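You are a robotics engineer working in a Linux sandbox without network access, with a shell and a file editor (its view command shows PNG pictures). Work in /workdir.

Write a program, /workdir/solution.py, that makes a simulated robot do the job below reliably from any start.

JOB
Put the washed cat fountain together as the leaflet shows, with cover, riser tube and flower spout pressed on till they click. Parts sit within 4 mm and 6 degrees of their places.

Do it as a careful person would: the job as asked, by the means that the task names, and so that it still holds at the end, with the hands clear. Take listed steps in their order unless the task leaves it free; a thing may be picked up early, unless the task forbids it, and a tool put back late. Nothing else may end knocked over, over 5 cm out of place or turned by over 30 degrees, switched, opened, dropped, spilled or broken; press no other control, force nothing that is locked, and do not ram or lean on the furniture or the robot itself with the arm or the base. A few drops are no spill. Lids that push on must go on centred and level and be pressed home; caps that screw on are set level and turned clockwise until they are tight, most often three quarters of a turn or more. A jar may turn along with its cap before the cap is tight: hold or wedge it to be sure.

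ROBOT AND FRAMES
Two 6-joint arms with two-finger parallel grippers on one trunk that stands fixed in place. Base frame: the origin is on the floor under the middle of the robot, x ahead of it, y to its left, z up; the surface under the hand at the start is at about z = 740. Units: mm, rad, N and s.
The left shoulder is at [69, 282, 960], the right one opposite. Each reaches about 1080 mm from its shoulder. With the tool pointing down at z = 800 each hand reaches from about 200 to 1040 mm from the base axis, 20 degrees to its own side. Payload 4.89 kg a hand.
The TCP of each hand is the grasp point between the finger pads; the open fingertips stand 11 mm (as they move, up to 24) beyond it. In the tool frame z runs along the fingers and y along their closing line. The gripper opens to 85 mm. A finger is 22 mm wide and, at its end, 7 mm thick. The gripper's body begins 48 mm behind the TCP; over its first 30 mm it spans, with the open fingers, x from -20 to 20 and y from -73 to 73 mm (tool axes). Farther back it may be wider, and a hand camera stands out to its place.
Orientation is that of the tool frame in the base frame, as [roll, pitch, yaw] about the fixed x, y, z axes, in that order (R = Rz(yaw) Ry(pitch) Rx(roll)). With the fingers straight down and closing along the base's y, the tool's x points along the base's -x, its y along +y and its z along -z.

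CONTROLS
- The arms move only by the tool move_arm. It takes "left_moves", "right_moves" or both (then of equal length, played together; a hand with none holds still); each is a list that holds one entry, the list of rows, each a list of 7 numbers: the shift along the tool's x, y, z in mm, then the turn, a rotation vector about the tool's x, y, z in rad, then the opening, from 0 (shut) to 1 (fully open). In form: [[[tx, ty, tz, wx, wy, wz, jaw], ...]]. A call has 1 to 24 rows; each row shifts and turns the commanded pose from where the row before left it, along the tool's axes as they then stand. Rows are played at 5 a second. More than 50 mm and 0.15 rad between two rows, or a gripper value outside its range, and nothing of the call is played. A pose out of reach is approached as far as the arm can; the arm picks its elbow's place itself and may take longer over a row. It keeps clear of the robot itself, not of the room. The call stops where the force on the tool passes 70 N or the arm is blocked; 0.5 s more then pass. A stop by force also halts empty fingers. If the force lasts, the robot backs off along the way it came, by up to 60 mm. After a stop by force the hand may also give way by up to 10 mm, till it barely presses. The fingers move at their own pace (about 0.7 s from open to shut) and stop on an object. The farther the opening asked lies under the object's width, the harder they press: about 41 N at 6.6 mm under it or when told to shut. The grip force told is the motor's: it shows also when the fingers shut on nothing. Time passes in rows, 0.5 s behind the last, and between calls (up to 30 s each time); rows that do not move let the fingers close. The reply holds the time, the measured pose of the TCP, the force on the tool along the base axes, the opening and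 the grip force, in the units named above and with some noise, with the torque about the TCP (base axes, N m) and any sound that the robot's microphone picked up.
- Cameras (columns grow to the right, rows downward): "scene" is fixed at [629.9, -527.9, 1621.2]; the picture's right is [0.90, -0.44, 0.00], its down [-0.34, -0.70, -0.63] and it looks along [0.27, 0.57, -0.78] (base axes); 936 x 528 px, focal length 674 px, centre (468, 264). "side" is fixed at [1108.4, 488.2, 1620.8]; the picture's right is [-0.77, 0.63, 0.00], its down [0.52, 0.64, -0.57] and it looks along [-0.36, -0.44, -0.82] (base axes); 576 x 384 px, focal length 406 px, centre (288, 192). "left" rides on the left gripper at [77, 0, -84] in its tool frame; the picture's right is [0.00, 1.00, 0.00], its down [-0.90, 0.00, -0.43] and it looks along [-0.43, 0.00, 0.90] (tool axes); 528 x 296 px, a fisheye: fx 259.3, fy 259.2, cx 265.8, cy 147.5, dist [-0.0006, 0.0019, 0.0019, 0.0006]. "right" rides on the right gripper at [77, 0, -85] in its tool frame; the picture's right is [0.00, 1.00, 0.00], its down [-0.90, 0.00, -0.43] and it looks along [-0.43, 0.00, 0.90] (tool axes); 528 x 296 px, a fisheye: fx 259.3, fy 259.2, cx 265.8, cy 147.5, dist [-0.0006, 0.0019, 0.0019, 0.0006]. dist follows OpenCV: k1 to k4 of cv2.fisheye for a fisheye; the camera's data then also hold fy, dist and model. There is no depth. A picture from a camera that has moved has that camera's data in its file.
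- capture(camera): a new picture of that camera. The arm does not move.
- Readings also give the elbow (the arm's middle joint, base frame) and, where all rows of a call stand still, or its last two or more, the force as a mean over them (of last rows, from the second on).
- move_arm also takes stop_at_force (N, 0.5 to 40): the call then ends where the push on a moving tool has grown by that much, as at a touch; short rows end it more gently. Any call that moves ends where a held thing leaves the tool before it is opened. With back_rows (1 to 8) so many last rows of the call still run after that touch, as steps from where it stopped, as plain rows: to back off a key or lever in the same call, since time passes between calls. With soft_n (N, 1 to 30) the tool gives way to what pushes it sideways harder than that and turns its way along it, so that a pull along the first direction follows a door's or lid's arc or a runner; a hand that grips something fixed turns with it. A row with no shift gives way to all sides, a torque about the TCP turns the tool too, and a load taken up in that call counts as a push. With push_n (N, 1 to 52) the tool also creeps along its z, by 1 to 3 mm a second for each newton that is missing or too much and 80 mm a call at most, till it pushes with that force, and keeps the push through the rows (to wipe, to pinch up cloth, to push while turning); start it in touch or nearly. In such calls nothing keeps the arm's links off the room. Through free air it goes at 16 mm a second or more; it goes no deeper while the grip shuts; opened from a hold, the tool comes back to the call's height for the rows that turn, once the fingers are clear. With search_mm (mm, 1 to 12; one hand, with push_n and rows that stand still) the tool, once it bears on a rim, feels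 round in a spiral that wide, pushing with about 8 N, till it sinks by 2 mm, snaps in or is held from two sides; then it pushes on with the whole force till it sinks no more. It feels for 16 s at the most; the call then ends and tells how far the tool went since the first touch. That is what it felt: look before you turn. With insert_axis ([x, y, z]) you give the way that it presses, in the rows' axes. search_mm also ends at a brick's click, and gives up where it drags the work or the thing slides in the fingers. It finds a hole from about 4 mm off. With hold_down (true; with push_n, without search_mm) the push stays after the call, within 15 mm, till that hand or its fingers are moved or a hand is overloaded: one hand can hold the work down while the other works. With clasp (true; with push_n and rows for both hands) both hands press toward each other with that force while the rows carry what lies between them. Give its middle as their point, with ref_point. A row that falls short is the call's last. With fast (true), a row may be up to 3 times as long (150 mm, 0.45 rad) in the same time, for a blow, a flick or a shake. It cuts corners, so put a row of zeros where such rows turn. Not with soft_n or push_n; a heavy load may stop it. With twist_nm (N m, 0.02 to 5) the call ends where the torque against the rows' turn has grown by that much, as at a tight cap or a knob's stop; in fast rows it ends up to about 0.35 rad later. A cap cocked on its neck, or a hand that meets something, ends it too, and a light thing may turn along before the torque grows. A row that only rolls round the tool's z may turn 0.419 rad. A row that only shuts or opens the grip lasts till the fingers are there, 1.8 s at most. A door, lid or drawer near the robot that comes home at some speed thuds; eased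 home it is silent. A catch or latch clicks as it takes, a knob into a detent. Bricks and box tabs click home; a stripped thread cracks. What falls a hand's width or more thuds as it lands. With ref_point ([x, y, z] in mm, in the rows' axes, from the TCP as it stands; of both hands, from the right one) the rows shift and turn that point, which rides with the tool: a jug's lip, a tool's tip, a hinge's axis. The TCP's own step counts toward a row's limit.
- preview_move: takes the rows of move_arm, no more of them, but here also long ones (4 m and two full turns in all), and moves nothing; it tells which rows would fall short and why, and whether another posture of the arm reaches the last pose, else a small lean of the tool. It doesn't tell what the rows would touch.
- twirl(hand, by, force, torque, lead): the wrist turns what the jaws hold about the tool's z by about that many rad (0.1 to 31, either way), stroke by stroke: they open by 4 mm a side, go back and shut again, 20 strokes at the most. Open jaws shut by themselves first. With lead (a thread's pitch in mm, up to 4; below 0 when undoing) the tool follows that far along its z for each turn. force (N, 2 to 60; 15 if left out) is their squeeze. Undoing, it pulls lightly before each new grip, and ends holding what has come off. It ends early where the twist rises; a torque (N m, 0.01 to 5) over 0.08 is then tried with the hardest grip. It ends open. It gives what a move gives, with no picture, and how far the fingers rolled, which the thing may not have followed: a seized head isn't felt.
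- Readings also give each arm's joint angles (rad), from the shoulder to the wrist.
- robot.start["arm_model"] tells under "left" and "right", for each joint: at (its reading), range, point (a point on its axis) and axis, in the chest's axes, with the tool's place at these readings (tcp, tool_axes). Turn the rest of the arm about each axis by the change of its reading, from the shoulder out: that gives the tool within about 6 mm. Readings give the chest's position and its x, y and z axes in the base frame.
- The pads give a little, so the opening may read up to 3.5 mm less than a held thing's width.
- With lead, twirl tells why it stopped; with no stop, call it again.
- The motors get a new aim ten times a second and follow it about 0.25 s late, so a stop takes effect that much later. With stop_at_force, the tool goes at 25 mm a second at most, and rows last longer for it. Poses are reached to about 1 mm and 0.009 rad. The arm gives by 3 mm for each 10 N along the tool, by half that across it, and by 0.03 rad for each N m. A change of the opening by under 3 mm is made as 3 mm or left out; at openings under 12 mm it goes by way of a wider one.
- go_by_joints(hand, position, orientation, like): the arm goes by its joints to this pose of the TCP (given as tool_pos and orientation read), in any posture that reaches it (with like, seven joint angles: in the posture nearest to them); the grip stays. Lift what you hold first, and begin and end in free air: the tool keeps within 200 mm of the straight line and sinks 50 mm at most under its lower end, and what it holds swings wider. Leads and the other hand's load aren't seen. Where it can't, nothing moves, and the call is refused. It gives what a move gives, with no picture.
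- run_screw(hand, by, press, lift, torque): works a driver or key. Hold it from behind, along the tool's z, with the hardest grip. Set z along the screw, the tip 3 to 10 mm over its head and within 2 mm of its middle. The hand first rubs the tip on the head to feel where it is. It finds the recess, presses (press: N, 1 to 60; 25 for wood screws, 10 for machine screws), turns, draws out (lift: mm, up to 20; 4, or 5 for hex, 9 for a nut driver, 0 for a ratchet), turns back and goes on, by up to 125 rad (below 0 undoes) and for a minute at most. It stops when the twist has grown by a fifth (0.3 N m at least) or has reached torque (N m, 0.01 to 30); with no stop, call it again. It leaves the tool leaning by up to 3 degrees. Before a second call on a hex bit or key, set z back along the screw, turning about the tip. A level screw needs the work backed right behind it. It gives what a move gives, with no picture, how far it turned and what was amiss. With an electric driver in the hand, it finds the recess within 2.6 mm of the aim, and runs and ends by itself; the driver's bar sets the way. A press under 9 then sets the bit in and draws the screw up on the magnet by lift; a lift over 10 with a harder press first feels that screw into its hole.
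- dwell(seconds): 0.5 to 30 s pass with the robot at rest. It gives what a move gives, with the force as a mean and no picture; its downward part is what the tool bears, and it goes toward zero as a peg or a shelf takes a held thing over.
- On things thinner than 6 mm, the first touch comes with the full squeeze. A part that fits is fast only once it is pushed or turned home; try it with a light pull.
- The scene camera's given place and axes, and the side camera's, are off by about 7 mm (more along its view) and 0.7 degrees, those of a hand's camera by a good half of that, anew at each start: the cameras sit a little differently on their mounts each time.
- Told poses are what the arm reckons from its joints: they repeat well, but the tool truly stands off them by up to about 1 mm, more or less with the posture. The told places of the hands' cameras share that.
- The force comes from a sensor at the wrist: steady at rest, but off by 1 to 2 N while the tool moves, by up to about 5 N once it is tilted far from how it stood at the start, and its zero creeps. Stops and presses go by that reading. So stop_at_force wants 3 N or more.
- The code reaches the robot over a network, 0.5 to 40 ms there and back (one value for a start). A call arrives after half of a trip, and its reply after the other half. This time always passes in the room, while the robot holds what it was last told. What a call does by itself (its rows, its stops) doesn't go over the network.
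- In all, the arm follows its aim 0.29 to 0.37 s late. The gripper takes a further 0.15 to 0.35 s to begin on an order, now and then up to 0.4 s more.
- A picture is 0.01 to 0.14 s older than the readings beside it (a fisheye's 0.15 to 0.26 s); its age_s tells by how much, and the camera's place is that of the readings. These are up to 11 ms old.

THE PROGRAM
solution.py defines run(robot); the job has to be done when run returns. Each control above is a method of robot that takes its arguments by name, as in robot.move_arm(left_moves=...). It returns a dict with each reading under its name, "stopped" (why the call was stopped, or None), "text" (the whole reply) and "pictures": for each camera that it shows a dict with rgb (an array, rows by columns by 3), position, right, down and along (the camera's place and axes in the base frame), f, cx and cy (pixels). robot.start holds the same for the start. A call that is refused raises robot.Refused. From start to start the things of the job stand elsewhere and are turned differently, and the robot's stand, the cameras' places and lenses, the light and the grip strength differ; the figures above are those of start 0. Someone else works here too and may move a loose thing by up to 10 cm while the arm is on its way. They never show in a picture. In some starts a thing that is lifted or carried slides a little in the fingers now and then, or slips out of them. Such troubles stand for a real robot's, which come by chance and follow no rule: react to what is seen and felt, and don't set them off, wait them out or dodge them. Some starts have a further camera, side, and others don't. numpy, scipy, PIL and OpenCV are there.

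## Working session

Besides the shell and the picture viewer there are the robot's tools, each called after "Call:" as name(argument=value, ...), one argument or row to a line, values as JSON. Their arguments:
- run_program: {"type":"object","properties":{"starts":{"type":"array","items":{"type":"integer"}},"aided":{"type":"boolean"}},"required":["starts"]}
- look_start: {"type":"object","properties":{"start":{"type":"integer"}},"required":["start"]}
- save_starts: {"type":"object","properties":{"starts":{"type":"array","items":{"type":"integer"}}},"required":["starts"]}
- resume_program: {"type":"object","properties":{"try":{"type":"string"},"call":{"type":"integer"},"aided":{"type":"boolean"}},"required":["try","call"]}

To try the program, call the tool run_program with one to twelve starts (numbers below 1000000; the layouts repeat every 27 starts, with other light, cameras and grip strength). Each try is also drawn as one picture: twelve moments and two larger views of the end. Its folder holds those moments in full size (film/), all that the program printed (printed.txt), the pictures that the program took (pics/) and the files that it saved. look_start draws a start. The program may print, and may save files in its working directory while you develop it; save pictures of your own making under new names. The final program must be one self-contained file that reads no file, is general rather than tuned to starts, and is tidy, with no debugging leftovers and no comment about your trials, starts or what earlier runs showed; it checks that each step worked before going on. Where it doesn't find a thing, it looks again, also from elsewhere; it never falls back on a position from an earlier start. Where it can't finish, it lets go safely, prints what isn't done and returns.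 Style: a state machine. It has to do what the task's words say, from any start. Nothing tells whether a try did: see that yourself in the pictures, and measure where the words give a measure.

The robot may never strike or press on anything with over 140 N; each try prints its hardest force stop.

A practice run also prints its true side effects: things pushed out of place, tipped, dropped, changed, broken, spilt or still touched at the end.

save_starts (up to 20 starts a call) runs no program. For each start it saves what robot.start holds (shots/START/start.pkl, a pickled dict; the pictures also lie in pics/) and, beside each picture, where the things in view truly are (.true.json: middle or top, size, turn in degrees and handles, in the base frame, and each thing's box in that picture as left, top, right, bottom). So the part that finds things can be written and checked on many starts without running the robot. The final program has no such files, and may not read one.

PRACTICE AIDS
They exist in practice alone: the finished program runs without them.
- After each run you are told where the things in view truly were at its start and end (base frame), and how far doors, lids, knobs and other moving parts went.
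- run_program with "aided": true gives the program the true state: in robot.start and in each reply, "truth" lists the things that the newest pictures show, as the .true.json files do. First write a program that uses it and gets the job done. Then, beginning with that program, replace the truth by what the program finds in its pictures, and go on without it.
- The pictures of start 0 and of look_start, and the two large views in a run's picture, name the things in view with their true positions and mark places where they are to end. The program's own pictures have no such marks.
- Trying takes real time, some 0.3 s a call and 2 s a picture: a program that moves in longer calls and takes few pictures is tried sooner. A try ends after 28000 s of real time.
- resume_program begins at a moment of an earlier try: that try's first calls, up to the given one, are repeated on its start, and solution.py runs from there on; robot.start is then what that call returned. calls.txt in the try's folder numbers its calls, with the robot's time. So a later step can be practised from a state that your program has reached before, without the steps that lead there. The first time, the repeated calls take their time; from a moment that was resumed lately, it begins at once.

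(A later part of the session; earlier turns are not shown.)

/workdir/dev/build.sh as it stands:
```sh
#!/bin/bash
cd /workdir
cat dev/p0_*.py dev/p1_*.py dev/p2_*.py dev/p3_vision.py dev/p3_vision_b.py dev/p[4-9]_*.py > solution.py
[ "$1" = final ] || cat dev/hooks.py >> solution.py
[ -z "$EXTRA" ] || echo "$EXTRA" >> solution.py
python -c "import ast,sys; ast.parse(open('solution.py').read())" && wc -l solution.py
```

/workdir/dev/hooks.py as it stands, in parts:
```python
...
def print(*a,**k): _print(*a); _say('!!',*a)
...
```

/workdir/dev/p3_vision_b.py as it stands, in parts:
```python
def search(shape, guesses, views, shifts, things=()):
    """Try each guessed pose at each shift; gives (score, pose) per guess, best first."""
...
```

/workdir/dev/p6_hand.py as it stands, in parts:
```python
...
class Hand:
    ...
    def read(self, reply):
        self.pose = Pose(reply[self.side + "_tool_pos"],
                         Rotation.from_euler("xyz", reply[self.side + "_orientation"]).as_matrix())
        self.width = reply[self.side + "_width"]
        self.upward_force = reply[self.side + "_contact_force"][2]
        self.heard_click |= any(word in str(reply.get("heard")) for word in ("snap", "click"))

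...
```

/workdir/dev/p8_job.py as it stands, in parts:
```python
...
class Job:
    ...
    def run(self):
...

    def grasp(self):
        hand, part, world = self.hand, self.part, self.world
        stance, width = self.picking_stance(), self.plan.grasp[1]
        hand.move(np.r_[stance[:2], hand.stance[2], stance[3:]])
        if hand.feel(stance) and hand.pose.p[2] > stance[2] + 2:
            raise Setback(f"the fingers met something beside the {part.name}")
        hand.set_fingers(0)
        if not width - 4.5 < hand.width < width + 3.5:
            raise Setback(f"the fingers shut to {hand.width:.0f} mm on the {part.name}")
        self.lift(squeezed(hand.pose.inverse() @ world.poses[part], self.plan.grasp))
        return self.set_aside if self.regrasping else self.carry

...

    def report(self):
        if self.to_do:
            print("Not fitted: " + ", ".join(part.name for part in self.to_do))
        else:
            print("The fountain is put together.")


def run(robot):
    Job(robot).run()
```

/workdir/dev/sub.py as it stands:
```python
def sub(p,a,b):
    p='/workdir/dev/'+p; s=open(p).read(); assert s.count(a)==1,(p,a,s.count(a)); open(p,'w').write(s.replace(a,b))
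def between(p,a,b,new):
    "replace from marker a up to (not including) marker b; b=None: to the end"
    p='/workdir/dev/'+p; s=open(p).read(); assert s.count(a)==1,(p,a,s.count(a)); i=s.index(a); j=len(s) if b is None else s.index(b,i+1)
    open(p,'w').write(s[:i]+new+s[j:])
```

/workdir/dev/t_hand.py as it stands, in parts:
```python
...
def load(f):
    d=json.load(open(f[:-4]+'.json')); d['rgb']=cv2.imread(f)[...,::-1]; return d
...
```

```bash
cd /workdir; grep -n -E "plan |shut to 21|settled" runs/037_start21/log.txt | tail -13 | cut -c1-190; n=$(grep -n "shut to 21" runs/037_start21/log.txt | head -1 | cut -d: -f1); sed -n "$((n-5)),$((n))p" runs/037_start21/log.txt | cut -c1-170; python - <<'E'
import re,glob,collections
W=collections.defaultdict(list)
for f in glob.glob('/workdir/runs/0[23]*/log.txt'):
    g=None
    for l in open(f):
        m=re.search(r'plan \w+ grasp \[(.*?)\]',l)
        if m: v=m[1].split(); g=(v[1],round(abs(float(v[3]))/45)*45) if v[1]=='17.' else None
        if l.startswith('PINCH'): g=None
        m=re.search(r'^    width ([\d.]+)|shut to (\d+)',l)
        if m and g: W[g].append(round(float(m[1] or m[2])))
for k,v in sorted(W.items()): print(k,collections.Counter(v))
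E
```

```text
393:!! grasp: the fingers shut to 21 mm on the impeller
411:    settled True (False, '79.8', 'impeller 0.72 seen 1.00 at [771.5 260.4 756.4] tilt 79.8 yaw -58 ERR [-0.5 -1.7  1.7] tilt 80 dyaw -0')
413:    plan left grasp [  9.   13.6 270.   45.    0.    0. ] pick [ 752.5  248.6  777.5 -148.3  -34.8] cost 6.5 REGRASP
424:!! grasp: the fingers shut to 21 mm on the impeller
441:    settled True (False, '79.3', 'impeller 0.74 seen 1.00 at [771.5 260.2 756.6] tilt 79.3 yaw -58 ERR [-0.5 -1.9  2.1] tilt 80 dyaw -0')
443:    plan left grasp [  9.   13.6  90.6 -30.   -1.5   0. ] pick [747.7 245.4 774.8  31.9  49.3] cost 6.6 REGRASP
454:!! grasp: the fingers shut to 21 mm on the impeller
472:    settled True (False, '78.8', 'impeller 0.72 seen 1.00 at [771.8 260.3 756.7] tilt 78.9 yaw -58 ERR [-0.2 -1.7  2.3] tilt 80 dyaw 1')
474:    plan left grasp [  9.   13.6  89.8 -52.5  -1.5   0. ] pick [754.7 249.8 781.1  31.5  26.3] cost 8.1 REGRASP
485:!! grasp: the fingers shut to 21 mm on the impeller
503:    settled True (False, '90.0', 'impeller 0.66 seen 1.00 at [772.2 260.7 758.7] tilt 89.9 yaw -58 ERR [ 0.2 -1.5 -0.3] tilt 80 dyaw 1')
505:    plan left grasp [  9.   13.6 339.1  37.5  -1.5   0. ] pick [ 747.8  245.1  774.  -147.5  -52.5] cost 9.0 REGRASP
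516:!! grasp: the fingers shut to 21 mm on the impeller
    examine [61] impeller 0.61 seen 1.00 at [771.1 260.8 756.5] tilt 86.2 yaw -63 ERR [-0.8 -0.3 -0.9] tilt 80 dyaw -4
GRASP [impeller] t=609 real 1112 left [ 750.4  248.   800.8 -149.7  -41.1]
      move t=611.4 3 {} p [750.2 247.8 800.7] F [-1.1  2.5  0.3] w 26.0 []
      move t=613.2 6 {'stop_at_force': 5.0} p [749.9 248.1 775.8] F [-1.   2.6  0.1] w 26.0 []
      move t=614.7 2 {} p [749.9 248.1 775.9] F [-0.8  2.6  0.5] w 20.8 []
!! grasp: the fingers shut to 21 mm on the impeller
('17.', 0) Counter({17: 62})
('17.', 45) Counter({17: 34, 16: 1})
('17.', 90) Counter({17: 5})
```

```bash
cd /workdir/dev; python - <<'E'
exec(open('sub.py').read())
sub('p8_job.py','''    def grasp(self):
''','''    def grasp(self):
        """Shut the fingers on the part and lift it; after setbacks a less exact hold will do."""
''')
sub('p8_job.py','''        if not width - 4.5 < hand.width < width + 3.5:
''','''        if abs(hand.width + 0.5 - width) > 4 + 2 * min(self.setbacks, 3):
''')
sub('p8_job.py','''    def report(self):
''','''    def report(self):
        """Say what is done and what isn't."""
''')
E
grep -n "^[0-9]* 60[0-9]\.\|^[0-9]* 61[0-9]\." ../runs/037_start21/calls.txt | tr '\n' ' '; EXTRA='_SKIP=1' ./build.sh
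```

```text
184:184 604.2 s move_arm 185:185 604.2 s capture 186:186 608.1 s move_arm 187:187 609.1 s move_arm 188:188 609.2 s capture 189:189 611.4 s move_arm 190:190 613.2 s move_arm 191:191 614.7 s move_arm 192:192 616.1 s move_arm 193:193 617.7 s move_arm 194:194 619.3 s move_arm 1985 solution.py
```

Call:
resume_program(
  try="037_start21",
  call=194,
  aided=true,
)

```text
start 21: the program crashed; ended at 619 s after 0 calls; force stops 0; side effects: none; picture: runs/038_start21/film.png
truly, at the start (base frame, mm): fountain basin middle [774.0, 78.0, 779.0], turned -85.0 degrees; fountain pump middle [717.0, 272.0, 764.0], turned 27.0 degrees; pump impeller middle [669.0, 320.0, 765.0], turned -176.0 degrees; drinking dish middle [806.0, -121.0, 767.0], turned -8.0 degrees; carbon filter ring middle [933.0, 308.0, 758.0], turned -42.0 degrees; impeller cover middle [924.0, 181.0, 762.0], turned -45.0 degrees; riser tube middle [703.0, 180.0, 758.0], turned 103.0 degrees; flower spout middle [903.0, 409.0, 763.0], turned 119.0 degrees
truly, at the end (base frame, mm): fountain basin middle [774.0, 78.0, 779.0], turned -85.0 degrees; fountain pump middle [774.0, 78.0, 770.0], turned 95.0 degrees; pump impeller middle [759.0, 253.0, 759.0], turned 120.0 degrees; drinking dish middle [806.0, -121.0, 767.0], turned -8.0 degrees; carbon filter ring middle [933.0, 308.0, 758.0], turned -42.0 degrees; impeller cover middle [924.0, 181.0, 762.0], turned -45.0 degrees; riser tube middle [702.0, 179.0, 758.0], turned -171.0 degrees; flower spout middle [903.0, 409.0, 763.0], turned 119.0 degrees; drying board middle [839.0, 83.0, 749.0], turned -85.0 degrees; cat fountain leaflet middle [1117.0, 106.0, 873.0], turned -85.0 degrees
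Traceback (most recent call last):
  File "solution.py", line 1978, in run
    job=_D.job=Job(_Spy(robot)); _D.rng=np.random.default_rng(int(abs(np.sum(robot.start['pictures']['left']['rgb'][::7,::7].astype(int)))))
                                                                             ~~~~~~~~~~~~~~~~~~~~~~~^^^^^^^^
KeyError: 'left'
```

```bash
cd /workdir/dev; EXTRA="$(python - <<'E'
import pickle,json
m=pickle.load(open('/workdir/runs/037_start21/dbg.pkl','rb'))['start']['arm_model']
print("_SKIP=1\n_run=run\ndef run(robot):\n    robot.start.setdefault('arm_model',%r); robot.start['pictures']={'left':{'rgb':np.ones((9,9,3))}}\n    _run(robot)"%m)
E
)" ./build.sh
```

```text
1989 solution.py
```

Call:
resume_program(
  try="037_start21",
  call=194,
  aided=true,
)

```text
start 21: the program ran to its end; ended at 1046 s after 239 calls; force stops 0; side effects: none; picture: runs/039_start21/film.png
truly, at the start (base frame, mm): fountain basin middle [774.0, 78.0, 779.0], turned -85.0 degrees; fountain pump middle [717.0, 272.0, 764.0], turned 27.0 degrees; pump impeller middle [669.0, 320.0, 765.0], turned -176.0 degrees; drinking dish middle [806.0, -121.0, 767.0], turned -8.0 degrees; carbon filter ring middle [933.0, 308.0, 758.0], turned -42.0 degrees; impeller cover middle [924.0, 181.0, 762.0], turned -45.0 degrees; riser tube middle [703.0, 180.0, 758.0], turned 103.0 degrees; flower spout middle [903.0, 409.0, 763.0], turned 119.0 degrees
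truly, at the end (base frame, mm): fountain basin middle [775.0, 78.0, 779.0], turned -85.0 degrees; fountain pump middle [775.0, 78.0, 770.0], turned 95.0 degrees; pump impeller middle [776.0, 78.0, 779.0], turned 167.0 degrees; drinking dish middle [776.0, 78.0, 817.0], turned -7.0 degrees; carbon filter ring middle [777.0, 78.0, 811.0], turned -43.0 degrees; impeller cover middle [775.0, 78.0, 795.0], turned -45.0 degrees; riser tube middle [775.0, 78.0, 827.0], turned 52.0 degrees; flower spout middle [775.0, 78.0, 861.0], turned 119.0 degrees
grasp: the fingers shut to 21 mm on the impeller
grasp: the fingers shut to 21 mm on the impeller
The fountain is put together.
```

```bash
cd /workdir/dev; ./build.sh final; mkdir -p bak40; cp p[0-9]*.py bak40/; cd ..; cp solution.py dev/final_040.txt; md5sum solution.py; awk 'length>120' solution.py | wc -l; grep -n -i -E "open\(|pickle|truth|trial|debug|TEST|_D\b|earlier run|start [0-9]" solution.py; grep -n "print(" solution.py
```

```text
1897 solution.py
dc04b7c277af0055ddb11dd2ea84b256  solution.py
0
627:    def footprint(self, points):
1067:                chance[chart.footprint(pose.apply(other.shape.hull))] = 0
1545:                print(f"{state.__name__}: {setback}")
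1891:            print("Not fitted: " + ", ".join(part.name for part in self.to_do))
1893:            print("The fountain is put together.")
```

Call:
run_program(
  starts=[64,65,66,67,68,69,70,71,72,73,74,76],
)

```text
start 64: the program ran to its end; ended at 434 s after 212 calls; force stops 0; side effects: none; picture: runs/040_start64/film.png
truly, at the start (base frame, mm): fountain basin middle [721.0, 18.0, 779.0], turned -102.0 degrees; fountain pump middle [708.0, 147.0, 764.0], turned 170.0 degrees; pump impeller middle [724.0, 196.0, 765.0], turned 22.0 degrees; drinking dish middle [801.0, -302.0, 767.0], turned 165.0 degrees; carbon filter ring middle [905.0, -149.0, 758.0], turned 175.0 degrees; impeller cover middle [993.0, 31.0, 762.0], turned -90.0 degrees; riser tube middle [847.0, 211.0, 758.0], turned -147.0 degrees; flower spout middle [956.0, 255.0, 763.0], turned 37.0 degrees
truly, at the end (base frame, mm): fountain basin middle [722.0, 18.0, 779.0], turned -102.0 degrees; fountain pump middle [722.0, 18.0, 770.0], turned -102.0 degrees; pump impeller middle [722.0, 18.0, 779.0], turned 23.0 degrees; drinking dish middle [723.0, 18.0, 817.0], turned 165.0 degrees; carbon filter ring middle [724.0, 19.0, 811.0], turned 167.0 degrees; impeller cover middle [722.0, 18.0, 795.0], turned -90.0 degrees; riser tube middle [722.0, 18.0, 827.0], turned 43.0 degrees; flower spout middle [722.0, 18.0, 861.0], turned 37.0 degrees; tea towel middle [470.0, 760.0, 882.0], its own corners [[315.0, 890.0, 880.0], [316.0, 885.0, 882.0], [323.0, 886.0, 883.0], [328.0, 885.0, 886.0]], 27% lying open; ironing board middle [370.0, 768.0, 439.0], turned -6.0 degrees
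The fountain is put together.

start 65: the program ran to its end; ended at 471 s after 225 calls; force stops 0; side effects: none; picture: runs/040_start65/film.png
truly, at the start (base frame, mm): fountain basin middle [784.0, 18.0, 779.0], turned -86.0 degrees; fountain pump middle [704.0, 200.0, 764.0], turned 169.0 degrees; pump impeller middle [642.0, 288.0, 755.0], turned -167.0 degrees; drinking dish middle [755.0, -208.0, 767.0], turned 52.0 degrees; carbon filter ring middle [916.0, 145.0, 758.0], turned 131.0 degrees; impeller cover middle [911.0, -61.0, 762.0], turned -69.0 degrees; riser tube middle [800.0, 196.0, 758.0], turned -11.0 degrees; flower spout middle [936.0, 269.0, 763.0], turned -27.0 degrees; drying board middle [849.0, 22.0, 749.0], turned -86.0 degrees
truly, at the end (base frame, mm): fountain basin middle [784.0, 18.0, 779.0], turned -86.0 degrees; fountain pump middle [785.0, 18.0, 770.0], turned 93.0 degrees; pump impeller middle [785.0, 19.0, 779.0], turned -167.0 degrees; drinking dish middle [785.0, 18.0, 817.0], turned 52.0 degrees; carbon filter ring middle [785.0, 19.0, 811.0], turned 131.0 degrees; impeller cover middle [785.0, 18.0, 795.0], turned -69.0 degrees; riser tube middle [785.0, 18.0, 827.0], turned -177.0 degrees; flower spout middle [785.0, 18.0, 861.0], turned -27.0 degrees
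The fountain is put together.

start 66: the program ran to its end; ended at 396 s after 205 calls; force stops 0; side effects: none; picture: runs/040_start66/film.png
truly, at the start (base frame, mm): fountain basin middle [816.0, -43.0, 779.0], turned -126.0 degrees; fountain pump middle [790.0, 164.0, 764.0], turned 167.0 degrees; pump impeller middle [689.0, 242.0, 755.0], turned 146.0 degrees; drinking dish middle [805.0, -320.0, 767.0], turned 175.0 degrees; carbon filter ring middle [935.0, 111.0, 758.0], turned -93.0 degrees; impeller cover middle [1002.0, 125.0, 762.0], turned -9.0 degrees; riser tube middle [702.0, 131.0, 758.0], turned -142.0 degrees; flower spout middle [926.0, 303.0, 753.0], turned -58.0 degrees; drying board middle [850.0, -55.0, 749.0], turned -93.0 degrees
truly, at the end (base frame, mm): fountain basin middle [817.0, -43.0, 779.0], turned -126.0 degrees; fountain pump middle [817.0, -43.0, 770.0], turned -126.0 degrees; pump impeller middle [817.0, -43.0, 779.0], turned 147.0 degrees; drinking dish middle [817.0, -42.0, 817.0], turned 179.0 degrees; carbon filter ring middle [817.0, -42.0, 811.0], turned -90.0 degrees; impeller cover middle [817.0, -43.0, 795.0], turned -9.0 degrees; riser tube middle [817.0, -43.0, 827.0], turned 59.0 degrees; flower spout middle [817.0, -43.0, 861.0], turned -58.0 degrees; tea towel middle [445.0, 751.0, 882.0], its own corners [[285.0, 874.0, 880.0], [286.0, 870.0, 882.0], [293.0, 871.0, 883.0], [298.0, 870.0, 886.0]], 27% lying open; ironing board middle [345.0, 755.0, 439.0], turned -3.0 degrees
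The fountain is put together.

start 67: the program ran to its end; ended at 421 s after 220 calls; force stops 0; side effects: none; picture: runs/040_start67/film.png
truly, at the start (base frame, mm): fountain basin middle [814.0, -69.0, 779.0], turned -116.0 degrees; fountain pump middle [697.0, 107.0, 764.0], turned -59.0 degrees; pump impeller middle [787.0, 200.0, 765.0], turned 174.0 degrees; drinking dish middle [802.0, -302.0, 767.0], turned -99.0 degrees; carbon filter ring middle [976.0, 106.0, 758.0], turned 18.0 degrees; impeller cover middle [848.0, 135.0, 762.0], turned 41.0 degrees; riser tube middle [832.0, 182.0, 779.0], turned -92.0 degrees; flower spout middle [899.0, 218.0, 763.0], turned 45.0 degrees
truly, at the end (base frame, mm): fountain basin middle [814.0, -69.0, 779.0], turned -116.0 degrees; fountain pump middle [815.0, -69.0, 770.0], turned -116.0 degrees; pump impeller middle [814.0, -69.0, 779.0], turned 173.0 degrees; drinking dish middle [815.0, -68.0, 817.0], turned -98.0 degrees; carbon filter ring middle [815.0, -68.0, 811.0], turned 19.0 degrees; impeller cover middle [815.0, -69.0, 795.0], turned 5.0 degrees; riser tube middle [815.0, -69.0, 827.0], turned -91.0 degrees; flower spout middle [815.0, -69.0, 861.0], turned 45.0 degrees; tea towel middle [418.0, 726.0, 882.0], its own corners [[255.0, 845.0, 880.0], [256.0, 840.0, 882.0], [263.0, 841.0, 883.0], [268.0, 841.0, 886.0]], 27% lying open; ironing board middle [318.0, 727.0, 439.0], turned -2.0 degrees
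The fountain is put together.

start 68: the program ran to its end; ended at 390 s after 205 calls; force stops 0; side effects: none; picture: runs/040_start68/film.png
truly, at the start (base frame, mm): fountain basin middle [767.0, -43.0, 779.0], turned -88.0 degrees; fountain pump middle [710.0, 137.0, 764.0], turned 148.0 degrees; pump impeller middle [780.0, 171.0, 765.0], turned -119.0 degrees; drinking dish middle [816.0, -329.0, 767.0], turned -63.0 degrees; carbon filter ring middle [967.0, -139.0, 758.0], turned -30.0 degrees; impeller cover middle [898.0, -83.0, 762.0], turned 5.0 degrees; riser tube middle [879.0, 195.0, 758.0], turned -179.0 degrees; flower spout middle [867.0, 252.0, 763.0], turned -5.0 degrees; drying board middle [847.0, -62.0, 749.0], turned -91.0 degrees
truly, at the end (base frame, mm): fountain basin middle [767.0, -43.0, 779.0], turned -88.0 degrees; fountain pump middle [768.0, -42.0, 770.0], turned 92.0 degrees; pump impeller middle [768.0, -42.0, 779.0], turned -119.0 degrees; drinking dish middle [768.0, -43.0, 817.0], turned -64.0 degrees; carbon filter ring middle [768.0, -44.0, 811.0], turned -30.0 degrees; impeller cover middle [768.0, -42.0, 795.0], turned 4.0 degrees; riser tube middle [768.0, -42.0, 827.0], turned 72.0 degrees; flower spout middle [768.0, -42.0, 861.0], turned -6.0 degrees; tea towel middle [413.0, 729.0, 882.0], its own corners [[248.0, 846.0, 880.0], [250.0, 842.0, 882.0], [257.0, 843.0, 883.0], [261.0, 843.0, 886.0]], 27% lying open; ironing board middle [313.0, 730.0, 439.0], turned -1.0 degrees
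The fountain is put together.

start 69: the program ran to its end; ended at 467 s after 242 calls; force stops 0; side effects: none; picture: runs/040_start69/film.png
truly, at the start (base frame, mm): fountain basin middle [762.0, 21.0, 779.0], turned -75.0 degrees; fountain pump middle [736.0, 195.0, 764.0], turned 149.0 degrees; pump impeller middle [799.0, 289.0, 765.0], turned -88.0 degrees; drinking dish middle [918.0, -214.0, 767.0], turned 48.0 degrees; carbon filter ring middle [948.0, 15.0, 758.0], turned -26.0 degrees; impeller cover middle [827.0, 172.0, 762.0], turned -86.0 degrees; riser tube middle [874.0, 246.0, 758.0], turned -94.0 degrees; flower spout middle [952.0, 301.0, 763.0], turned -142.0 degrees
truly, at the end (base frame, mm): fountain basin middle [762.0, 21.0, 779.0], turned -75.0 degrees; fountain pump middle [762.0, 21.0, 770.0], turned 104.0 degrees; pump impeller middle [762.0, 21.0, 779.0], turned -79.0 degrees; drinking dish middle [763.0, 21.0, 817.0], turned 47.0 degrees; carbon filter ring middle [764.0, 21.0, 811.0], turned -28.0 degrees; impeller cover middle [762.0, 21.0, 795.0], turned -92.0 degrees; riser tube middle [762.0, 21.0, 827.0], turned 99.0 degrees; flower spout middle [762.0, 21.0, 861.0], turned -142.0 degrees
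grasp: the dish left the fingers
The fountain is put together.

start 70: the program ran to its end; ended at 373 s after 207 calls; force stops 0; side effects: none; picture: runs/040_start70/film.png
truly, at the start (base frame, mm): fountain basin middle [752.0, -81.0, 779.0], turned -95.0 degrees; fountain pump middle [731.0, 50.0, 764.0], turned -88.0 degrees; pump impeller middle [792.0, 210.0, 765.0], turned -70.0 degrees; drinking dish middle [789.0, -352.0, 767.0], turned 47.0 degrees; carbon filter ring middle [949.0, -15.0, 758.0], turned -1.0 degrees; impeller cover middle [899.0, 124.0, 762.0], turned 39.0 degrees; riser tube middle [888.0, 178.0, 758.0], turned 151.0 degrees; flower spout middle [949.0, 242.0, 763.0], turned -34.0 degrees
truly, at the end (base frame, mm): fountain basin middle [753.0, -81.0, 779.0], turned -95.0 degrees; fountain pump middle [753.0, -81.0, 770.0], turned -95.0 degrees; pump impeller middle [753.0, -82.0, 779.0], turned -56.0 degrees; drinking dish middle [754.0, -81.0, 817.0], turned 51.0 degrees; carbon filter ring middle [754.0, -81.0, 811.0], turned 50.0 degrees; impeller cover middle [753.0, -81.0, 795.0], turned 46.0 degrees; riser tube middle [753.0, -81.0, 827.0], turned 51.0 degrees; flower spout middle [753.0, -81.0, 861.0], turned -34.0 degrees; tea towel middle [432.0, 727.0, 882.0], its own corners [[273.0, 851.0, 880.0], [274.0, 847.0, 882.0], [281.0, 848.0, 883.0], [285.0, 847.0, 886.0]], 27% lying open; ironing board middle [332.0, 732.0, 439.0], turned -4.0 degrees
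The fountain is put together.

start 71: the program ran to its end; ended at 419 s after 218 calls; force stops 0; side effects: none; picture: runs/040_start71/film.png
truly, at the start (base frame, mm): fountain basin middle [715.0, 29.0, 779.0], turned 7.0 degrees; fountain pump middle [739.0, 253.0, 764.0], turned -107.0 degrees; pump impeller middle [680.0, 272.0, 765.0], turned 0.0 degrees; drinking dish middle [787.0, -189.0, 767.0], turned -76.0 degrees; carbon filter ring middle [861.0, 31.0, 758.0], turned 78.0 degrees; impeller cover middle [967.0, 41.0, 762.0], turned 45.0 degrees; riser tube middle [688.0, 155.0, 758.0], turned 108.0 degrees; flower spout middle [897.0, 312.0, 763.0], turned -83.0 degrees; drying board middle [857.0, 44.0, 749.0], turned -88.0 degrees
truly, at the end (base frame, mm): fountain basin middle [715.0, 29.0, 779.0], turned 7.0 degrees; pump impeller middle [716.0, 28.0, 779.0], turned -1.0 degrees; drinking dish middle [716.0, 29.0, 817.0], turned -74.0 degrees; carbon filter ring middle [716.0, 29.0, 811.0], turned 77.0 degrees; impeller cover middle [716.0, 28.0, 795.0], turned 44.0 degrees; riser tube middle [716.0, 28.0, 827.0], turned 137.0 degrees; flower spout middle [716.0, 28.0, 861.0], turned -83.0 degrees
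The fountain is put together.

start 72: the program ran to its end; ended at 397 s after 209 calls; force stops 0; side effects: none; picture: runs/040_start72/film.png
truly, at the start (base frame, mm): fountain basin middle [769.0, 9.0, 779.0], turned -155.0 degrees; fountain pump middle [681.0, 205.0, 764.0], turned -60.0 degrees; pump impeller middle [689.0, 264.0, 765.0], turned -122.0 degrees; drinking dish middle [891.0, -241.0, 767.0], turned -153.0 degrees; carbon filter ring middle [946.0, 168.0, 758.0], turned 42.0 degrees; impeller cover middle [951.0, 36.0, 762.0], turned -76.0 degrees; riser tube middle [770.0, 222.0, 758.0], turned 47.0 degrees; flower spout middle [868.0, 351.0, 763.0], turned -24.0 degrees
truly, at the end (base frame, mm): fountain basin middle [769.0, 9.0, 779.0], turned -155.0 degrees; fountain pump middle [770.0, 9.0, 770.0], turned 25.0 degrees; pump impeller middle [769.0, 9.0, 779.0], turned -121.0 degrees; drinking dish middle [769.0, 9.0, 817.0], turned -158.0 degrees; carbon filter ring middle [769.0, 8.0, 811.0], turned 31.0 degrees; impeller cover middle [770.0, 9.0, 795.0], turned -76.0 degrees; riser tube middle [770.0, 9.0, 827.0], turned 139.0 degrees; flower spout middle [770.0, 9.0, 861.0], turned -23.0 degrees; tea towel middle [357.0, 763.0, 882.0], its own corners [[183.0, 864.0, 880.0], [184.0, 860.0, 882.0], [191.0, 862.0, 883.0], [196.0, 862.0, 886.0]], 27% lying open
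The fountain is put together.

start 73: the program ran to its end; ended at 411 s after 213 calls; force stops 0; side effects: none; picture: runs/040_start73/film.png
truly, at the start (base frame, mm): fountain basin middle [696.0, -58.0, 779.0], turned -100.0 degrees; fountain pump middle [713.0, 108.0, 764.0], turned 177.0 degrees; pump impeller middle [777.0, 182.0, 765.0], turned 10.0 degrees; drinking dish middle [817.0, -274.0, 767.0], turned -92.0 degrees; carbon filter ring middle [970.0, -70.0, 758.0], turned -16.0 degrees; impeller cover middle [893.0, -121.0, 762.0], turned -14.0 degrees; riser tube middle [854.0, 232.0, 758.0], turned 80.0 degrees; flower spout middle [887.0, 314.0, 753.0], turned 56.0 degrees; drying board middle [836.0, -50.0, 749.0], turned -92.0 degrees
truly, at the end (base frame, mm): fountain basin middle [696.0, -58.0, 779.0], turned -100.0 degrees; fountain pump middle [697.0, -58.0, 770.0], turned -100.0 degrees; pump impeller middle [697.0, -58.0, 779.0], turned 10.0 degrees; drinking dish middle [697.0, -58.0, 817.0], turned -92.0 degrees; carbon filter ring middle [698.0, -59.0, 811.0], turned -20.0 degrees; impeller cover middle [697.0, -58.0, 795.0], turned -14.0 degrees; riser tube middle [697.0, -58.0, 827.0], turned 117.0 degrees; flower spout middle [697.0, -58.0, 861.0], turned 56.0 degrees; ironing board middle [318.0, 752.0, 439.0], turned -2.0 degrees
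The fountain is put together.

start 74: the program ran to its end; ended at 461 s after 246 calls; force stops 0; side effects: none; picture: runs/040_start74/film.png
truly, at the start (base frame, mm): fountain basin middle [730.0, 143.0, 779.0], turned -51.0 degrees; fountain pump middle [650.0, 312.0, 764.0], turned 115.0 degrees; pump impeller middle [726.0, 458.0, 765.0], turned 75.0 degrees; drinking dish middle [865.0, -107.0, 767.0], turned 101.0 degrees; carbon filter ring middle [917.0, 329.0, 758.0], turned 169.0 degrees; impeller cover middle [842.0, 354.0, 762.0], turned -63.0 degrees; riser tube middle [730.0, 290.0, 758.0], turned -156.0 degrees; flower spout middle [900.0, 441.0, 763.0], turned 173.0 degrees
truly, at the end (base frame, mm): fountain basin middle [730.0, 143.0, 779.0], turned -51.0 degrees; fountain pump middle [730.0, 144.0, 770.0], turned 129.0 degrees; pump impeller middle [730.0, 144.0, 779.0], turned 76.0 degrees; drinking dish middle [731.0, 143.0, 817.0], turned 102.0 degrees; carbon filter ring middle [731.0, 143.0, 811.0], turned 168.0 degrees; impeller cover middle [730.0, 144.0, 795.0], turned -62.0 degrees; riser tube middle [730.0, 144.0, 827.0], turned -108.0 degrees; flower spout middle [730.0, 144.0, 861.0], turned 173.0 degrees
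grasp: the dish left the fingers
The fountain is put together.

start 76: the program ran to its end; ended at 487 s after 233 calls; force stops 1, the hardest at 70 N; side effects: none; picture: runs/040_start76/film.png
truly, at the start (base frame, mm): fountain basin middle [875.0, -3.0, 779.0], turned 93.0 degrees; fountain pump middle [926.0, -214.0, 764.0], turned -65.0 degrees; pump impeller middle [891.0, -344.0, 765.0], turned 141.0 degrees; drinking dish middle [833.0, 264.0, 767.0], turned 136.0 degrees; carbon filter ring middle [707.0, -202.0, 758.0], turned -59.0 degrees; impeller cover middle [838.0, -170.0, 762.0], turned 93.0 degrees; riser tube middle [895.0, -159.0, 758.0], turned -33.0 degrees; flower spout middle [657.0, -286.0, 763.0], turned 101.0 degrees; cat fountain leaflet middle [533.0, -19.0, 873.0], turned 93.0 degrees; drying board middle [811.0, -6.0, 749.0], turned 93.0 degrees
truly, at the end (base frame, mm): fountain basin middle [876.0, -3.0, 779.0], turned 93.0 degrees; fountain pump middle [876.0, -3.0, 770.0], turned -87.0 degrees; pump impeller middle [876.0, -3.0, 779.0], turned 147.0 degrees; drinking dish middle [877.0, -3.0, 817.0], turned 144.0 degrees; carbon filter ring middle [878.0, -3.0, 811.0], turned 66.0 degrees; impeller cover middle [876.0, -3.0, 795.0], turned 94.0 degrees; riser tube middle [876.0, -3.0, 827.0], turned 73.0 degrees; flower spout middle [876.0, -3.0, 861.0], turned 65.0 degrees
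The fountain is put together.
```

```bash
cd /workdir; python - <<'E'
import re,glob
R=[]
for f in glob.glob('runs/0[23]*/log.txt'):
    st=''
    for l in open(f):
        m=re.match(r'([A-Z_]+) \[(.*?)\]',l)
        if m: st=m[0]
        m=re.search(r"move t=\S+ \d+ (\{.*?\}).* F \[(.*?)\]",l)
        if m: R.append((sum(float(v)**2 for v in m[2].split())**.5,f.split('/')[1],st,m[1][:40]))
for r in sorted(R,reverse=True)[:8]: print('%.0f'%r[0],*r[1:])
print(sum("'push_n': 5" in r[3] for r in R),sum("'push_n': 3" in r[3] for r in R))
E
awk '{printf "%s:%s%s ",$1,$2,($4=="capture"?"C":"")}' runs/040_start76/calls.txt | cut -c280-
```

```text
369 028_start18 RECOVER [riser tube] {}
53 027_start3 PRESS [flower spout] {'push_n': 52.0}
53 027_start1 PRESS [flower spout] {'push_n': 51.6}
52 037_start3 PRESS [flower spout] {'push_n': 52.0}
52 026_start3 PRESS [flower spout] {'push_n': 51.6}
38 036_start18 PRESS [cover] {'push_n': 35.6}
37 021_start18 PRESS [riser tube] {'push_n': 36.0}
37 021_start18 PRESS [cover] {'push_n': 35.8}
9 220
 36:104.1 37:104.1C 38:109.5 39:110.5 40:110.6C 41:115.5 42:140.3 43:140.3C 44:143.8 45:143.9C 46:149.3 47:151.6 48:151.6C 49:168.8 50:168.9C 51:174.2 52:175.3 53:175.3C 54:180.2 55:181.9 56:183.9 57:185.5 58:188.2 59:188.2C 60:189.7 61:189.7C 62:191.9 63:195.7 64:198.2 65:201.7 66:203.4 67:204.8 68:206.2 69:206.3C 70:210.1 71:210.1C 72:214.2 73:215.2 74:215.3C 75:217.5 76:219.2 77:220.8 78:222.4 79:225.7 80:225.7C 81:227.2 82:227.2C 83:229.2 84:232.0 85:234.4 86:236.1 87:237.5 88:238.9 89:239.0C 90:241.6 91:241.6C 92:245.7 93:246.8 94:246.8C 95:249.7 96:251.5 97:252.9 98:254.6 99:256.7 100:256.7C 101:258.1 102:258.2C 103:260.1 104:262.9 105:265.3 106:266.9 107:268.4 108:269.8 109:269.9C 110:271.8 111:273.0 112:274.2 113:276.5 114:278.1 115:279.6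 116:281.2 117:281.2C 118:283.5 119:283.6C 120:287.4 121:288.4 122:288.5C 123:290.4 124:292.0 125:293.7 126:295.3 127:295.4C 128:300.5 129:301.9 130:304.2 131:305.6 132:307.0 133:310.6 134:314.6 135:314.7C 136:318.6 137:319.6 138:319.6C 139:321.8 140:323.4 141:325.0 142:326.7 143:332.2 144:332.3C 145:333.7 146:333.7C 147:335.2 148:337.1 149:339.5 150:341.2 151:343.0 152:344.5 153:344.5C 154:347.4 155:348.7 156:350.0 157:352.2 158:353.9 159:355.3 160:357.1 161:357.2C 162:360.3 163:360.3C 164:363.7 165:364.7 166:364.8C 167:366.2 168:368.0 169:369.7 170:371.3 171:375.8 172:375.8C 173:377.6 174:377.7C 175:379.3 176:383.6 177:386.1 178:387.7 179:389.2 180:390.6 181:390.6C 182:395.5 183:398.5 184:398.6C 185:402.7 186:403.8 187:403.8C 188:406.1 189:407.7 190:409.8 191:411.4 192:415.9 193:415.9C 194:417.4 195:417.4C 196:419.1 197:423.4 198:425.8 199:427.4 200:428.9 201:430.3 202:430.4C 203:433.8 204:433.8C 205:438.9 206:439.9 207:440.0C 208:444.5 209:446.3 210:448.5 211:450.2 212:454.0 213:454.1C 214:455.5 215:455.6C 216:457.4 217:459.1 218:461.5 219:465.7 220:467.4 221:468.8 222:470.2 223:470.3C 224:471.7 225:473.0 226:474.2 227:476.5 228:478.1 229:479.5 230:481.4 231:481.4C 232:482.9 233:487.0 
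```

View /workdir/runs/040_start76/film.png

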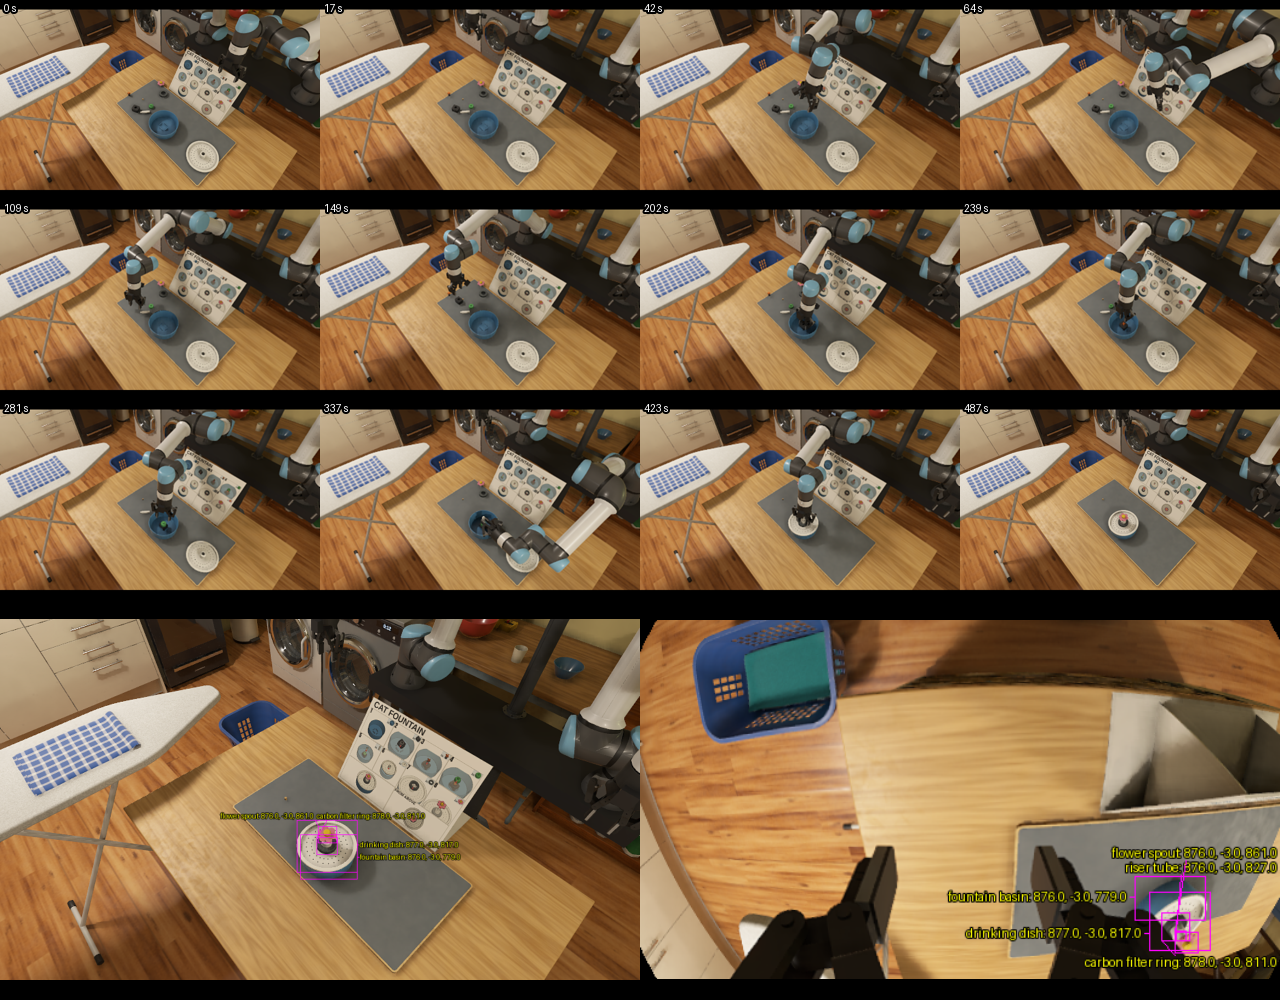

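```bash
cd /workdir; cat > solution.py <<'E'
def run(robot):
    print([l[:200] for l in robot.start['text'].split('\n') if not l.startswith(('left','chest','truth')) and 'joint' not in l and 'elbow' not in l])
E
```

```text
(no output)
```

Call:
resume_program(
  try="040_start76",
  call=219,
)

```text
start 76: the program ran to its end; ended at 466 s after 0 calls; force stops 1, the hardest at 70 N; side effects: spring spout is still touched; picture: runs/041_start76/film.png
truly, at the start (base frame, mm): fountain basin middle [875.0, -3.0, 779.0], turned 93.0 degrees; fountain pump middle [926.0, -214.0, 764.0], turned -65.0 degrees; pump impeller middle [891.0, -344.0, 765.0], turned 141.0 degrees; drinking dish middle [833.0, 264.0, 767.0], turned 136.0 degrees; carbon filter ring middle [707.0, -202.0, 758.0], turned -59.0 degrees; impeller cover middle [838.0, -170.0, 762.0], turned 93.0 degrees; riser tube middle [895.0, -159.0, 758.0], turned -33.0 degrees; flower spout middle [657.0, -286.0, 763.0], turned 101.0 degrees; cat fountain leaflet middle [533.0, -19.0, 873.0], turned 93.0 degrees; drying board middle [811.0, -6.0, 749.0], turned 93.0 degrees
truly, at the end (base frame, mm): fountain basin middle [876.0, -3.0, 779.0], turned 93.0 degrees; fountain pump middle [876.0, -3.0, 770.0], turned -87.0 degrees; pump impeller middle [876.0, -3.0, 779.0], turned 147.0 degrees; drinking dish middle [877.0, -3.0, 817.0], turned 144.0 degrees; carbon filter ring middle [877.0, -3.0, 811.0], turned 40.0 degrees; impeller cover middle [876.0, -3.0, 795.0], turned 95.0 degrees; riser tube middle [876.0, -3.0, 827.0], turned 73.0 degrees; flower spout middle [877.0, -3.0, 862.0], turned 65.0 degrees; drying board middle [811.0, -6.0, 749.0], turned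 93.0 degrees; cat fountain leaflet middle [533.0, -19.0, 873.0], turned 93.0 degrees
['t: 465.7', 'right_tool_pos: [874.7, -5.8, 872.5]', 'right_orientation: [-3.138, 0.274, -2.274]', 'right_contact_force: [-0.5, -0.2, 0.7]', 'right_mean force: [-2.01, -0.41, 6.84]', 'right_wrist_torque: [0.11, -0.08, -0.03]', 'right_width: 50.0', 'right_finger_force: 45.9', 'the right tool went since the first touch: [-1.3, -1.0, -6.7]', 'stops so far: 1, the hardest at 70 N', 'stopped in row 6 (right hand): it sank and bears again, or is held from two sides; the commanded pose is now the measured one']
```

```bash
cd /workdir; cp dev/final_040.txt solution.py; md5sum solution.py
```

```text
dc04b7c277af0055ddb11dd2ea84b256  solution.py
```

```bash
cd /workdir; md5sum solution.py dev/final_040.txt; cat > solution.py <<'E'
def run(robot):
    print([l[:200] for l in robot.start['text'].split('\n') if not l.startswith(('left','chest','truth')) and 'joint' not in l and 'elbow' not in l])
E
```

```text
dc04b7c277af0055ddb11dd2ea84b256  solution.py
dc04b7c277af0055ddb11dd2ea84b256  dev/final_040.txt
```

Call:
resume_program(
  try="040_start76",
  call=218,
)

```text
start 76: the program ran to its end; ended at 462 s after 0 calls; force stops 1, the hardest at 70 N; side effects: spring spout is still touched; picture: runs/042_start76/film.png
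truly, at the start (base frame, mm): fountain basin middle [875.0, -3.0, 779.0], turned 93.0 degrees; fountain pump middle [926.0, -214.0, 764.0], turned -65.0 degrees; pump impeller middle [891.0, -344.0, 765.0], turned 141.0 degrees; drinking dish middle [833.0, 264.0, 767.0], turned 136.0 degrees; carbon filter ring middle [707.0, -202.0, 758.0], turned -59.0 degrees; impeller cover middle [838.0, -170.0, 762.0], turned 93.0 degrees; riser tube middle [895.0, -159.0, 758.0], turned -33.0 degrees; flower spout middle [657.0, -286.0, 763.0], turned 101.0 degrees; cat fountain leaflet middle [533.0, -19.0, 873.0], turned 93.0 degrees; drying board middle [811.0, -6.0, 749.0], turned 93.0 degrees
truly, at the end (base frame, mm): fountain basin middle [876.0, -3.0, 779.0], turned 93.0 degrees; fountain pump middle [876.0, -3.0, 770.0], turned -86.0 degrees; pump impeller middle [876.0, -3.0, 779.0], turned 147.0 degrees; drinking dish middle [877.0, -3.0, 817.0], turned 144.0 degrees; carbon filter ring middle [877.0, -3.0, 811.0], turned 40.0 degrees; impeller cover middle [876.0, -3.0, 795.0], turned 95.0 degrees; riser tube middle [876.0, -3.0, 827.0], turned 74.0 degrees; flower spout middle [878.0, -2.0, 868.0], turned 65.0 degrees; drying board middle [811.0, -6.0, 749.0], turned 93.0 degrees; cat fountain leaflet middle [533.0, -19.0, 873.0], turned 93.0 degrees
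['t: 461.5', 'right_tool_pos: [876.0, -4.8, 879.1]', 'right_orientation: [-3.135, 0.27, -2.274]', 'right_contact_force: [-2.1, -0.7, 7.8]', 'right_mean force: [-2.06, -0.91, 7.52]', 'right_wrist_torque: [0.02, -0.04, -0.02]', 'right_width: 50.0', 'right_finger_force: 46.0', 'stops so far: 1, the hardest at 70 N']
```

```bash
cd /workdir; cp dev/final_040.txt solution.py; md5sum solution.py
```

```text
dc04b7c277af0055ddb11dd2ea84b256  solution.py
```

```bash
cd /workdir; cat > solution.py <<'E'
def run(robot):
    print([l[:220] for l in robot.start['text'].split('\n') if not l.startswith(('chest','truth')) and not any(w in l for w in ('joint','elbow:','torque:','finger_force','orientation'))])
E
cp solution.py dev/probe_text.py
```

```text
(no output)
```

Call:
resume_program(
  try="040_start76",
  call=148,
)

```text
start 76: the program ran to its end; ended at 337 s after 0 calls; force stops 0; side effects: spring riser is still touched; picture: runs/043_start76/film.png
truly, at the start (base frame, mm): fountain basin middle [875.0, -3.0, 779.0], turned 93.0 degrees; fountain pump middle [926.0, -214.0, 764.0], turned -65.0 degrees; pump impeller middle [891.0, -344.0, 765.0], turned 141.0 degrees; drinking dish middle [833.0, 264.0, 767.0], turned 136.0 degrees; carbon filter ring middle [707.0, -202.0, 758.0], turned -59.0 degrees; impeller cover middle [838.0, -170.0, 762.0], turned 93.0 degrees; riser tube middle [895.0, -159.0, 758.0], turned -33.0 degrees; flower spout middle [657.0, -286.0, 763.0], turned 101.0 degrees; cat fountain leaflet middle [533.0, -19.0, 873.0], turned 93.0 degrees; drying board middle [811.0, -6.0, 749.0], turned 93.0 degrees
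truly, at the end (base frame, mm): fountain basin middle [876.0, -3.0, 779.0], turned 93.0 degrees; fountain pump middle [876.0, -2.0, 770.0], turned -87.0 degrees; pump impeller middle [876.0, -3.0, 779.0], turned 148.0 degrees; drinking dish middle [833.0, 264.0, 767.0], turned 136.0 degrees; carbon filter ring middle [708.0, -202.0, 758.0], turned -59.0 degrees; impeller cover middle [876.0, -2.0, 795.0], turned 94.0 degrees; riser tube middle [876.0, -2.0, 835.0], turned 72.0 degrees; flower spout middle [657.0, -286.0, 763.0], turned 101.0 degrees; drying board middle [811.0, -6.0, 749.0], turned 93.0 degrees; cat fountain leaflet middle [533.0, -19.0, 873.0], turned 93.0 degrees
['t: 337.1', 'left_tool_pos: [878.6, 18.0, 839.1]', 'left_contact_force: [-3.8, 0.6, -3.7]', 'left_width: 15.7', 'right_tool_pos: [499.9, -450.0, 1070.2]', 'right_contact_force: [0.1, 0.2, 0.1]', 'right_width: 68.0', "stopped in row 7 (left hand): the force on the tool changed by as much as was asked; the commanded pose now lies on the row's line, as far along as the tool got"]
```

```bash
cd /workdir; cp dev/final_040.txt solution.py; md5sum solution.py
```

```text
dc04b7c277af0055ddb11dd2ea84b256  solution.py
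```

```bash
cd /workdir; cp dev/probe_text.py solution.py
```

```text
(no output)
```

Call:
resume_program(
  try="040_start76",
  call=197,
)

```text
start 76: the program ran to its end; ended at 422 s after 0 calls; force stops 0; side effects: spring filter is still touched; picture: runs/044_start76/film.png
truly, at the start (base frame, mm): fountain basin middle [875.0, -3.0, 779.0], turned 93.0 degrees; fountain pump middle [926.0, -214.0, 764.0], turned -65.0 degrees; pump impeller middle [891.0, -344.0, 765.0], turned 141.0 degrees; drinking dish middle [833.0, 264.0, 767.0], turned 136.0 degrees; carbon filter ring middle [707.0, -202.0, 758.0], turned -59.0 degrees; impeller cover middle [838.0, -170.0, 762.0], turned 93.0 degrees; riser tube middle [895.0, -159.0, 758.0], turned -33.0 degrees; flower spout middle [657.0, -286.0, 763.0], turned 101.0 degrees; cat fountain leaflet middle [533.0, -19.0, 873.0], turned 93.0 degrees; drying board middle [811.0, -6.0, 749.0], turned 93.0 degrees
truly, at the end (base frame, mm): fountain basin middle [876.0, -3.0, 779.0], turned 93.0 degrees; fountain pump middle [876.0, -3.0, 771.0], turned -87.0 degrees; drinking dish middle [877.0, -3.0, 817.0], turned 136.0 degrees; carbon filter ring middle [878.0, -3.0, 839.0], turned 40.0 degrees; impeller cover middle [876.0, -3.0, 795.0], turned 94.0 degrees; riser tube middle [877.0, -3.0, 827.0], turned 73.0 degrees; flower spout middle [657.0, -286.0, 763.0], turned 101.0 degrees; drying board middle [811.0, -6.0, 749.0], turned 93.0 degrees; cat fountain leaflet middle [533.0, -19.0, 873.0], turned 93.0 degrees
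['t: 421.9', 'left_tool_pos: [499.5, 448.8, 1071.9]', 'left_contact_force: [0.5, -0.6, -0.3]', 'left_width: 39.2', 'right_tool_pos: [876.7, -3.8, 855.6]', 'right_contact_force: [-0.1, 0.0, -0.4]', 'right_width: 56.0', "stopped in row 11 (right hand): the force on the tool changed by as much as was asked; the commanded pose now lies on the row's line, as far along as the tool got"]
```

```bash
cd /workdir; cp dev/final_040.txt solution.py; md5sum solution.py
```

```text
dc04b7c277af0055ddb11dd2ea84b256  solution.py
```

```bash
cd /workdir; cp dev/probe_text.py solution.py; for r in 023 036; do grep -A14 "^CHOOSE \[flower" runs/${r}_start22/log.txt | grep -v examine | head -11 | cut -c1-170; done
```

```text
CHOOSE [flower spout] t=494 real 893 right [873.5  -3.5 880.4  24.5   7.5]
    plan right grasp [13.  52.  90.  15.   7.5  0. ] pick [ 659.5 -288.8  774.2  130.6   15. ] cost 0.5 
APPROACH [flower spout] t=494 real 893 right [873.5  -3.5 880.4  24.5   7.5]
      move t=497.9 16 {} p [ 659.1 -287.5  855.8] F [0.3 0.3 0.9] w 65.1 []
      move t=503.6 13 {'stop_at_force': 5.0} p [ 658.8 -288.7  798.8] F [0.5 0.3 0.8] w 65.1 []
      move t=504.7 2 {} p [ 658.7 -288.7  799. ] F [0.4 0.6 1.3] w 65.1 []
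GRASP [flower spout] t=505 real 912 right [ 658.7 -288.7  799.   130.3   15.1]
      move t=510.5 3 {} p [ 659.3 -289.2  799.1] F [0.8 0.7 1.4] w 65.1 []
      move t=512.4 6 {'stop_at_force': 5.0} p [ 659.9 -289.6  773.3] F [0.2 0.1 1.5] w 65.1 []
      move t=514.5 2 {} p [ 660.  -289.7  773. ] F [0.1 0.4 1.3] w 52.1 []
      move t=516.1 5 {} p [ 659.6 -289.7  852.7] F [0.1 0.  0.3] w 52.1 []
CHOOSE [flower spout] t=654 real 1385 right [872.5  -3.7 878.8  24.4   7.2]
    plan right grasp [13.  52.  45.  15.   7.5  0. ] pick [ 656.1 -288.4  774.    85.2   15. ] cost 0.4 
APPROACH [flower spout] t=654 real 1386 right [872.5  -3.7 878.8  24.4   7.2]
      move t=657.7 11 {} p [ 655.8 -287.7  853.6] F [0.8 0.4 1.2] w 66.8 []
      move t=663.1 13 {'stop_at_force': 5.0} p [ 657.7 -289.8  798.8] F [0.8 0.4 1. ] w 66.8 []
      move t=664.2 2 {} p [ 657.6 -289.9  798.9] F [0.8 0.7 0.8] w 66.8 []
GRASP [flower spout] t=664 real 1407 right [ 657.6 -289.9  798.9   85.6   15. ]
      move t=669.0 3 {} p [ 657.3 -289.2  798.9] F [0.8 0.4 0.8] w 66.8 []
      move t=671.1 6 {'stop_at_force': 5.0} p [ 656.6 -289.8  773.7] F [0.8 0.2 0.9] w 66.8 []
      move t=673.2 2 {} p [ 656.6 -289.8  773.9] F [0.4 0.2 1. ] w 50.0 []
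      move t=674.9 5 {} p [ 656.4 -289.9  854. ] F [ 0.4  1.1 -0.1] w 50.0 []
```

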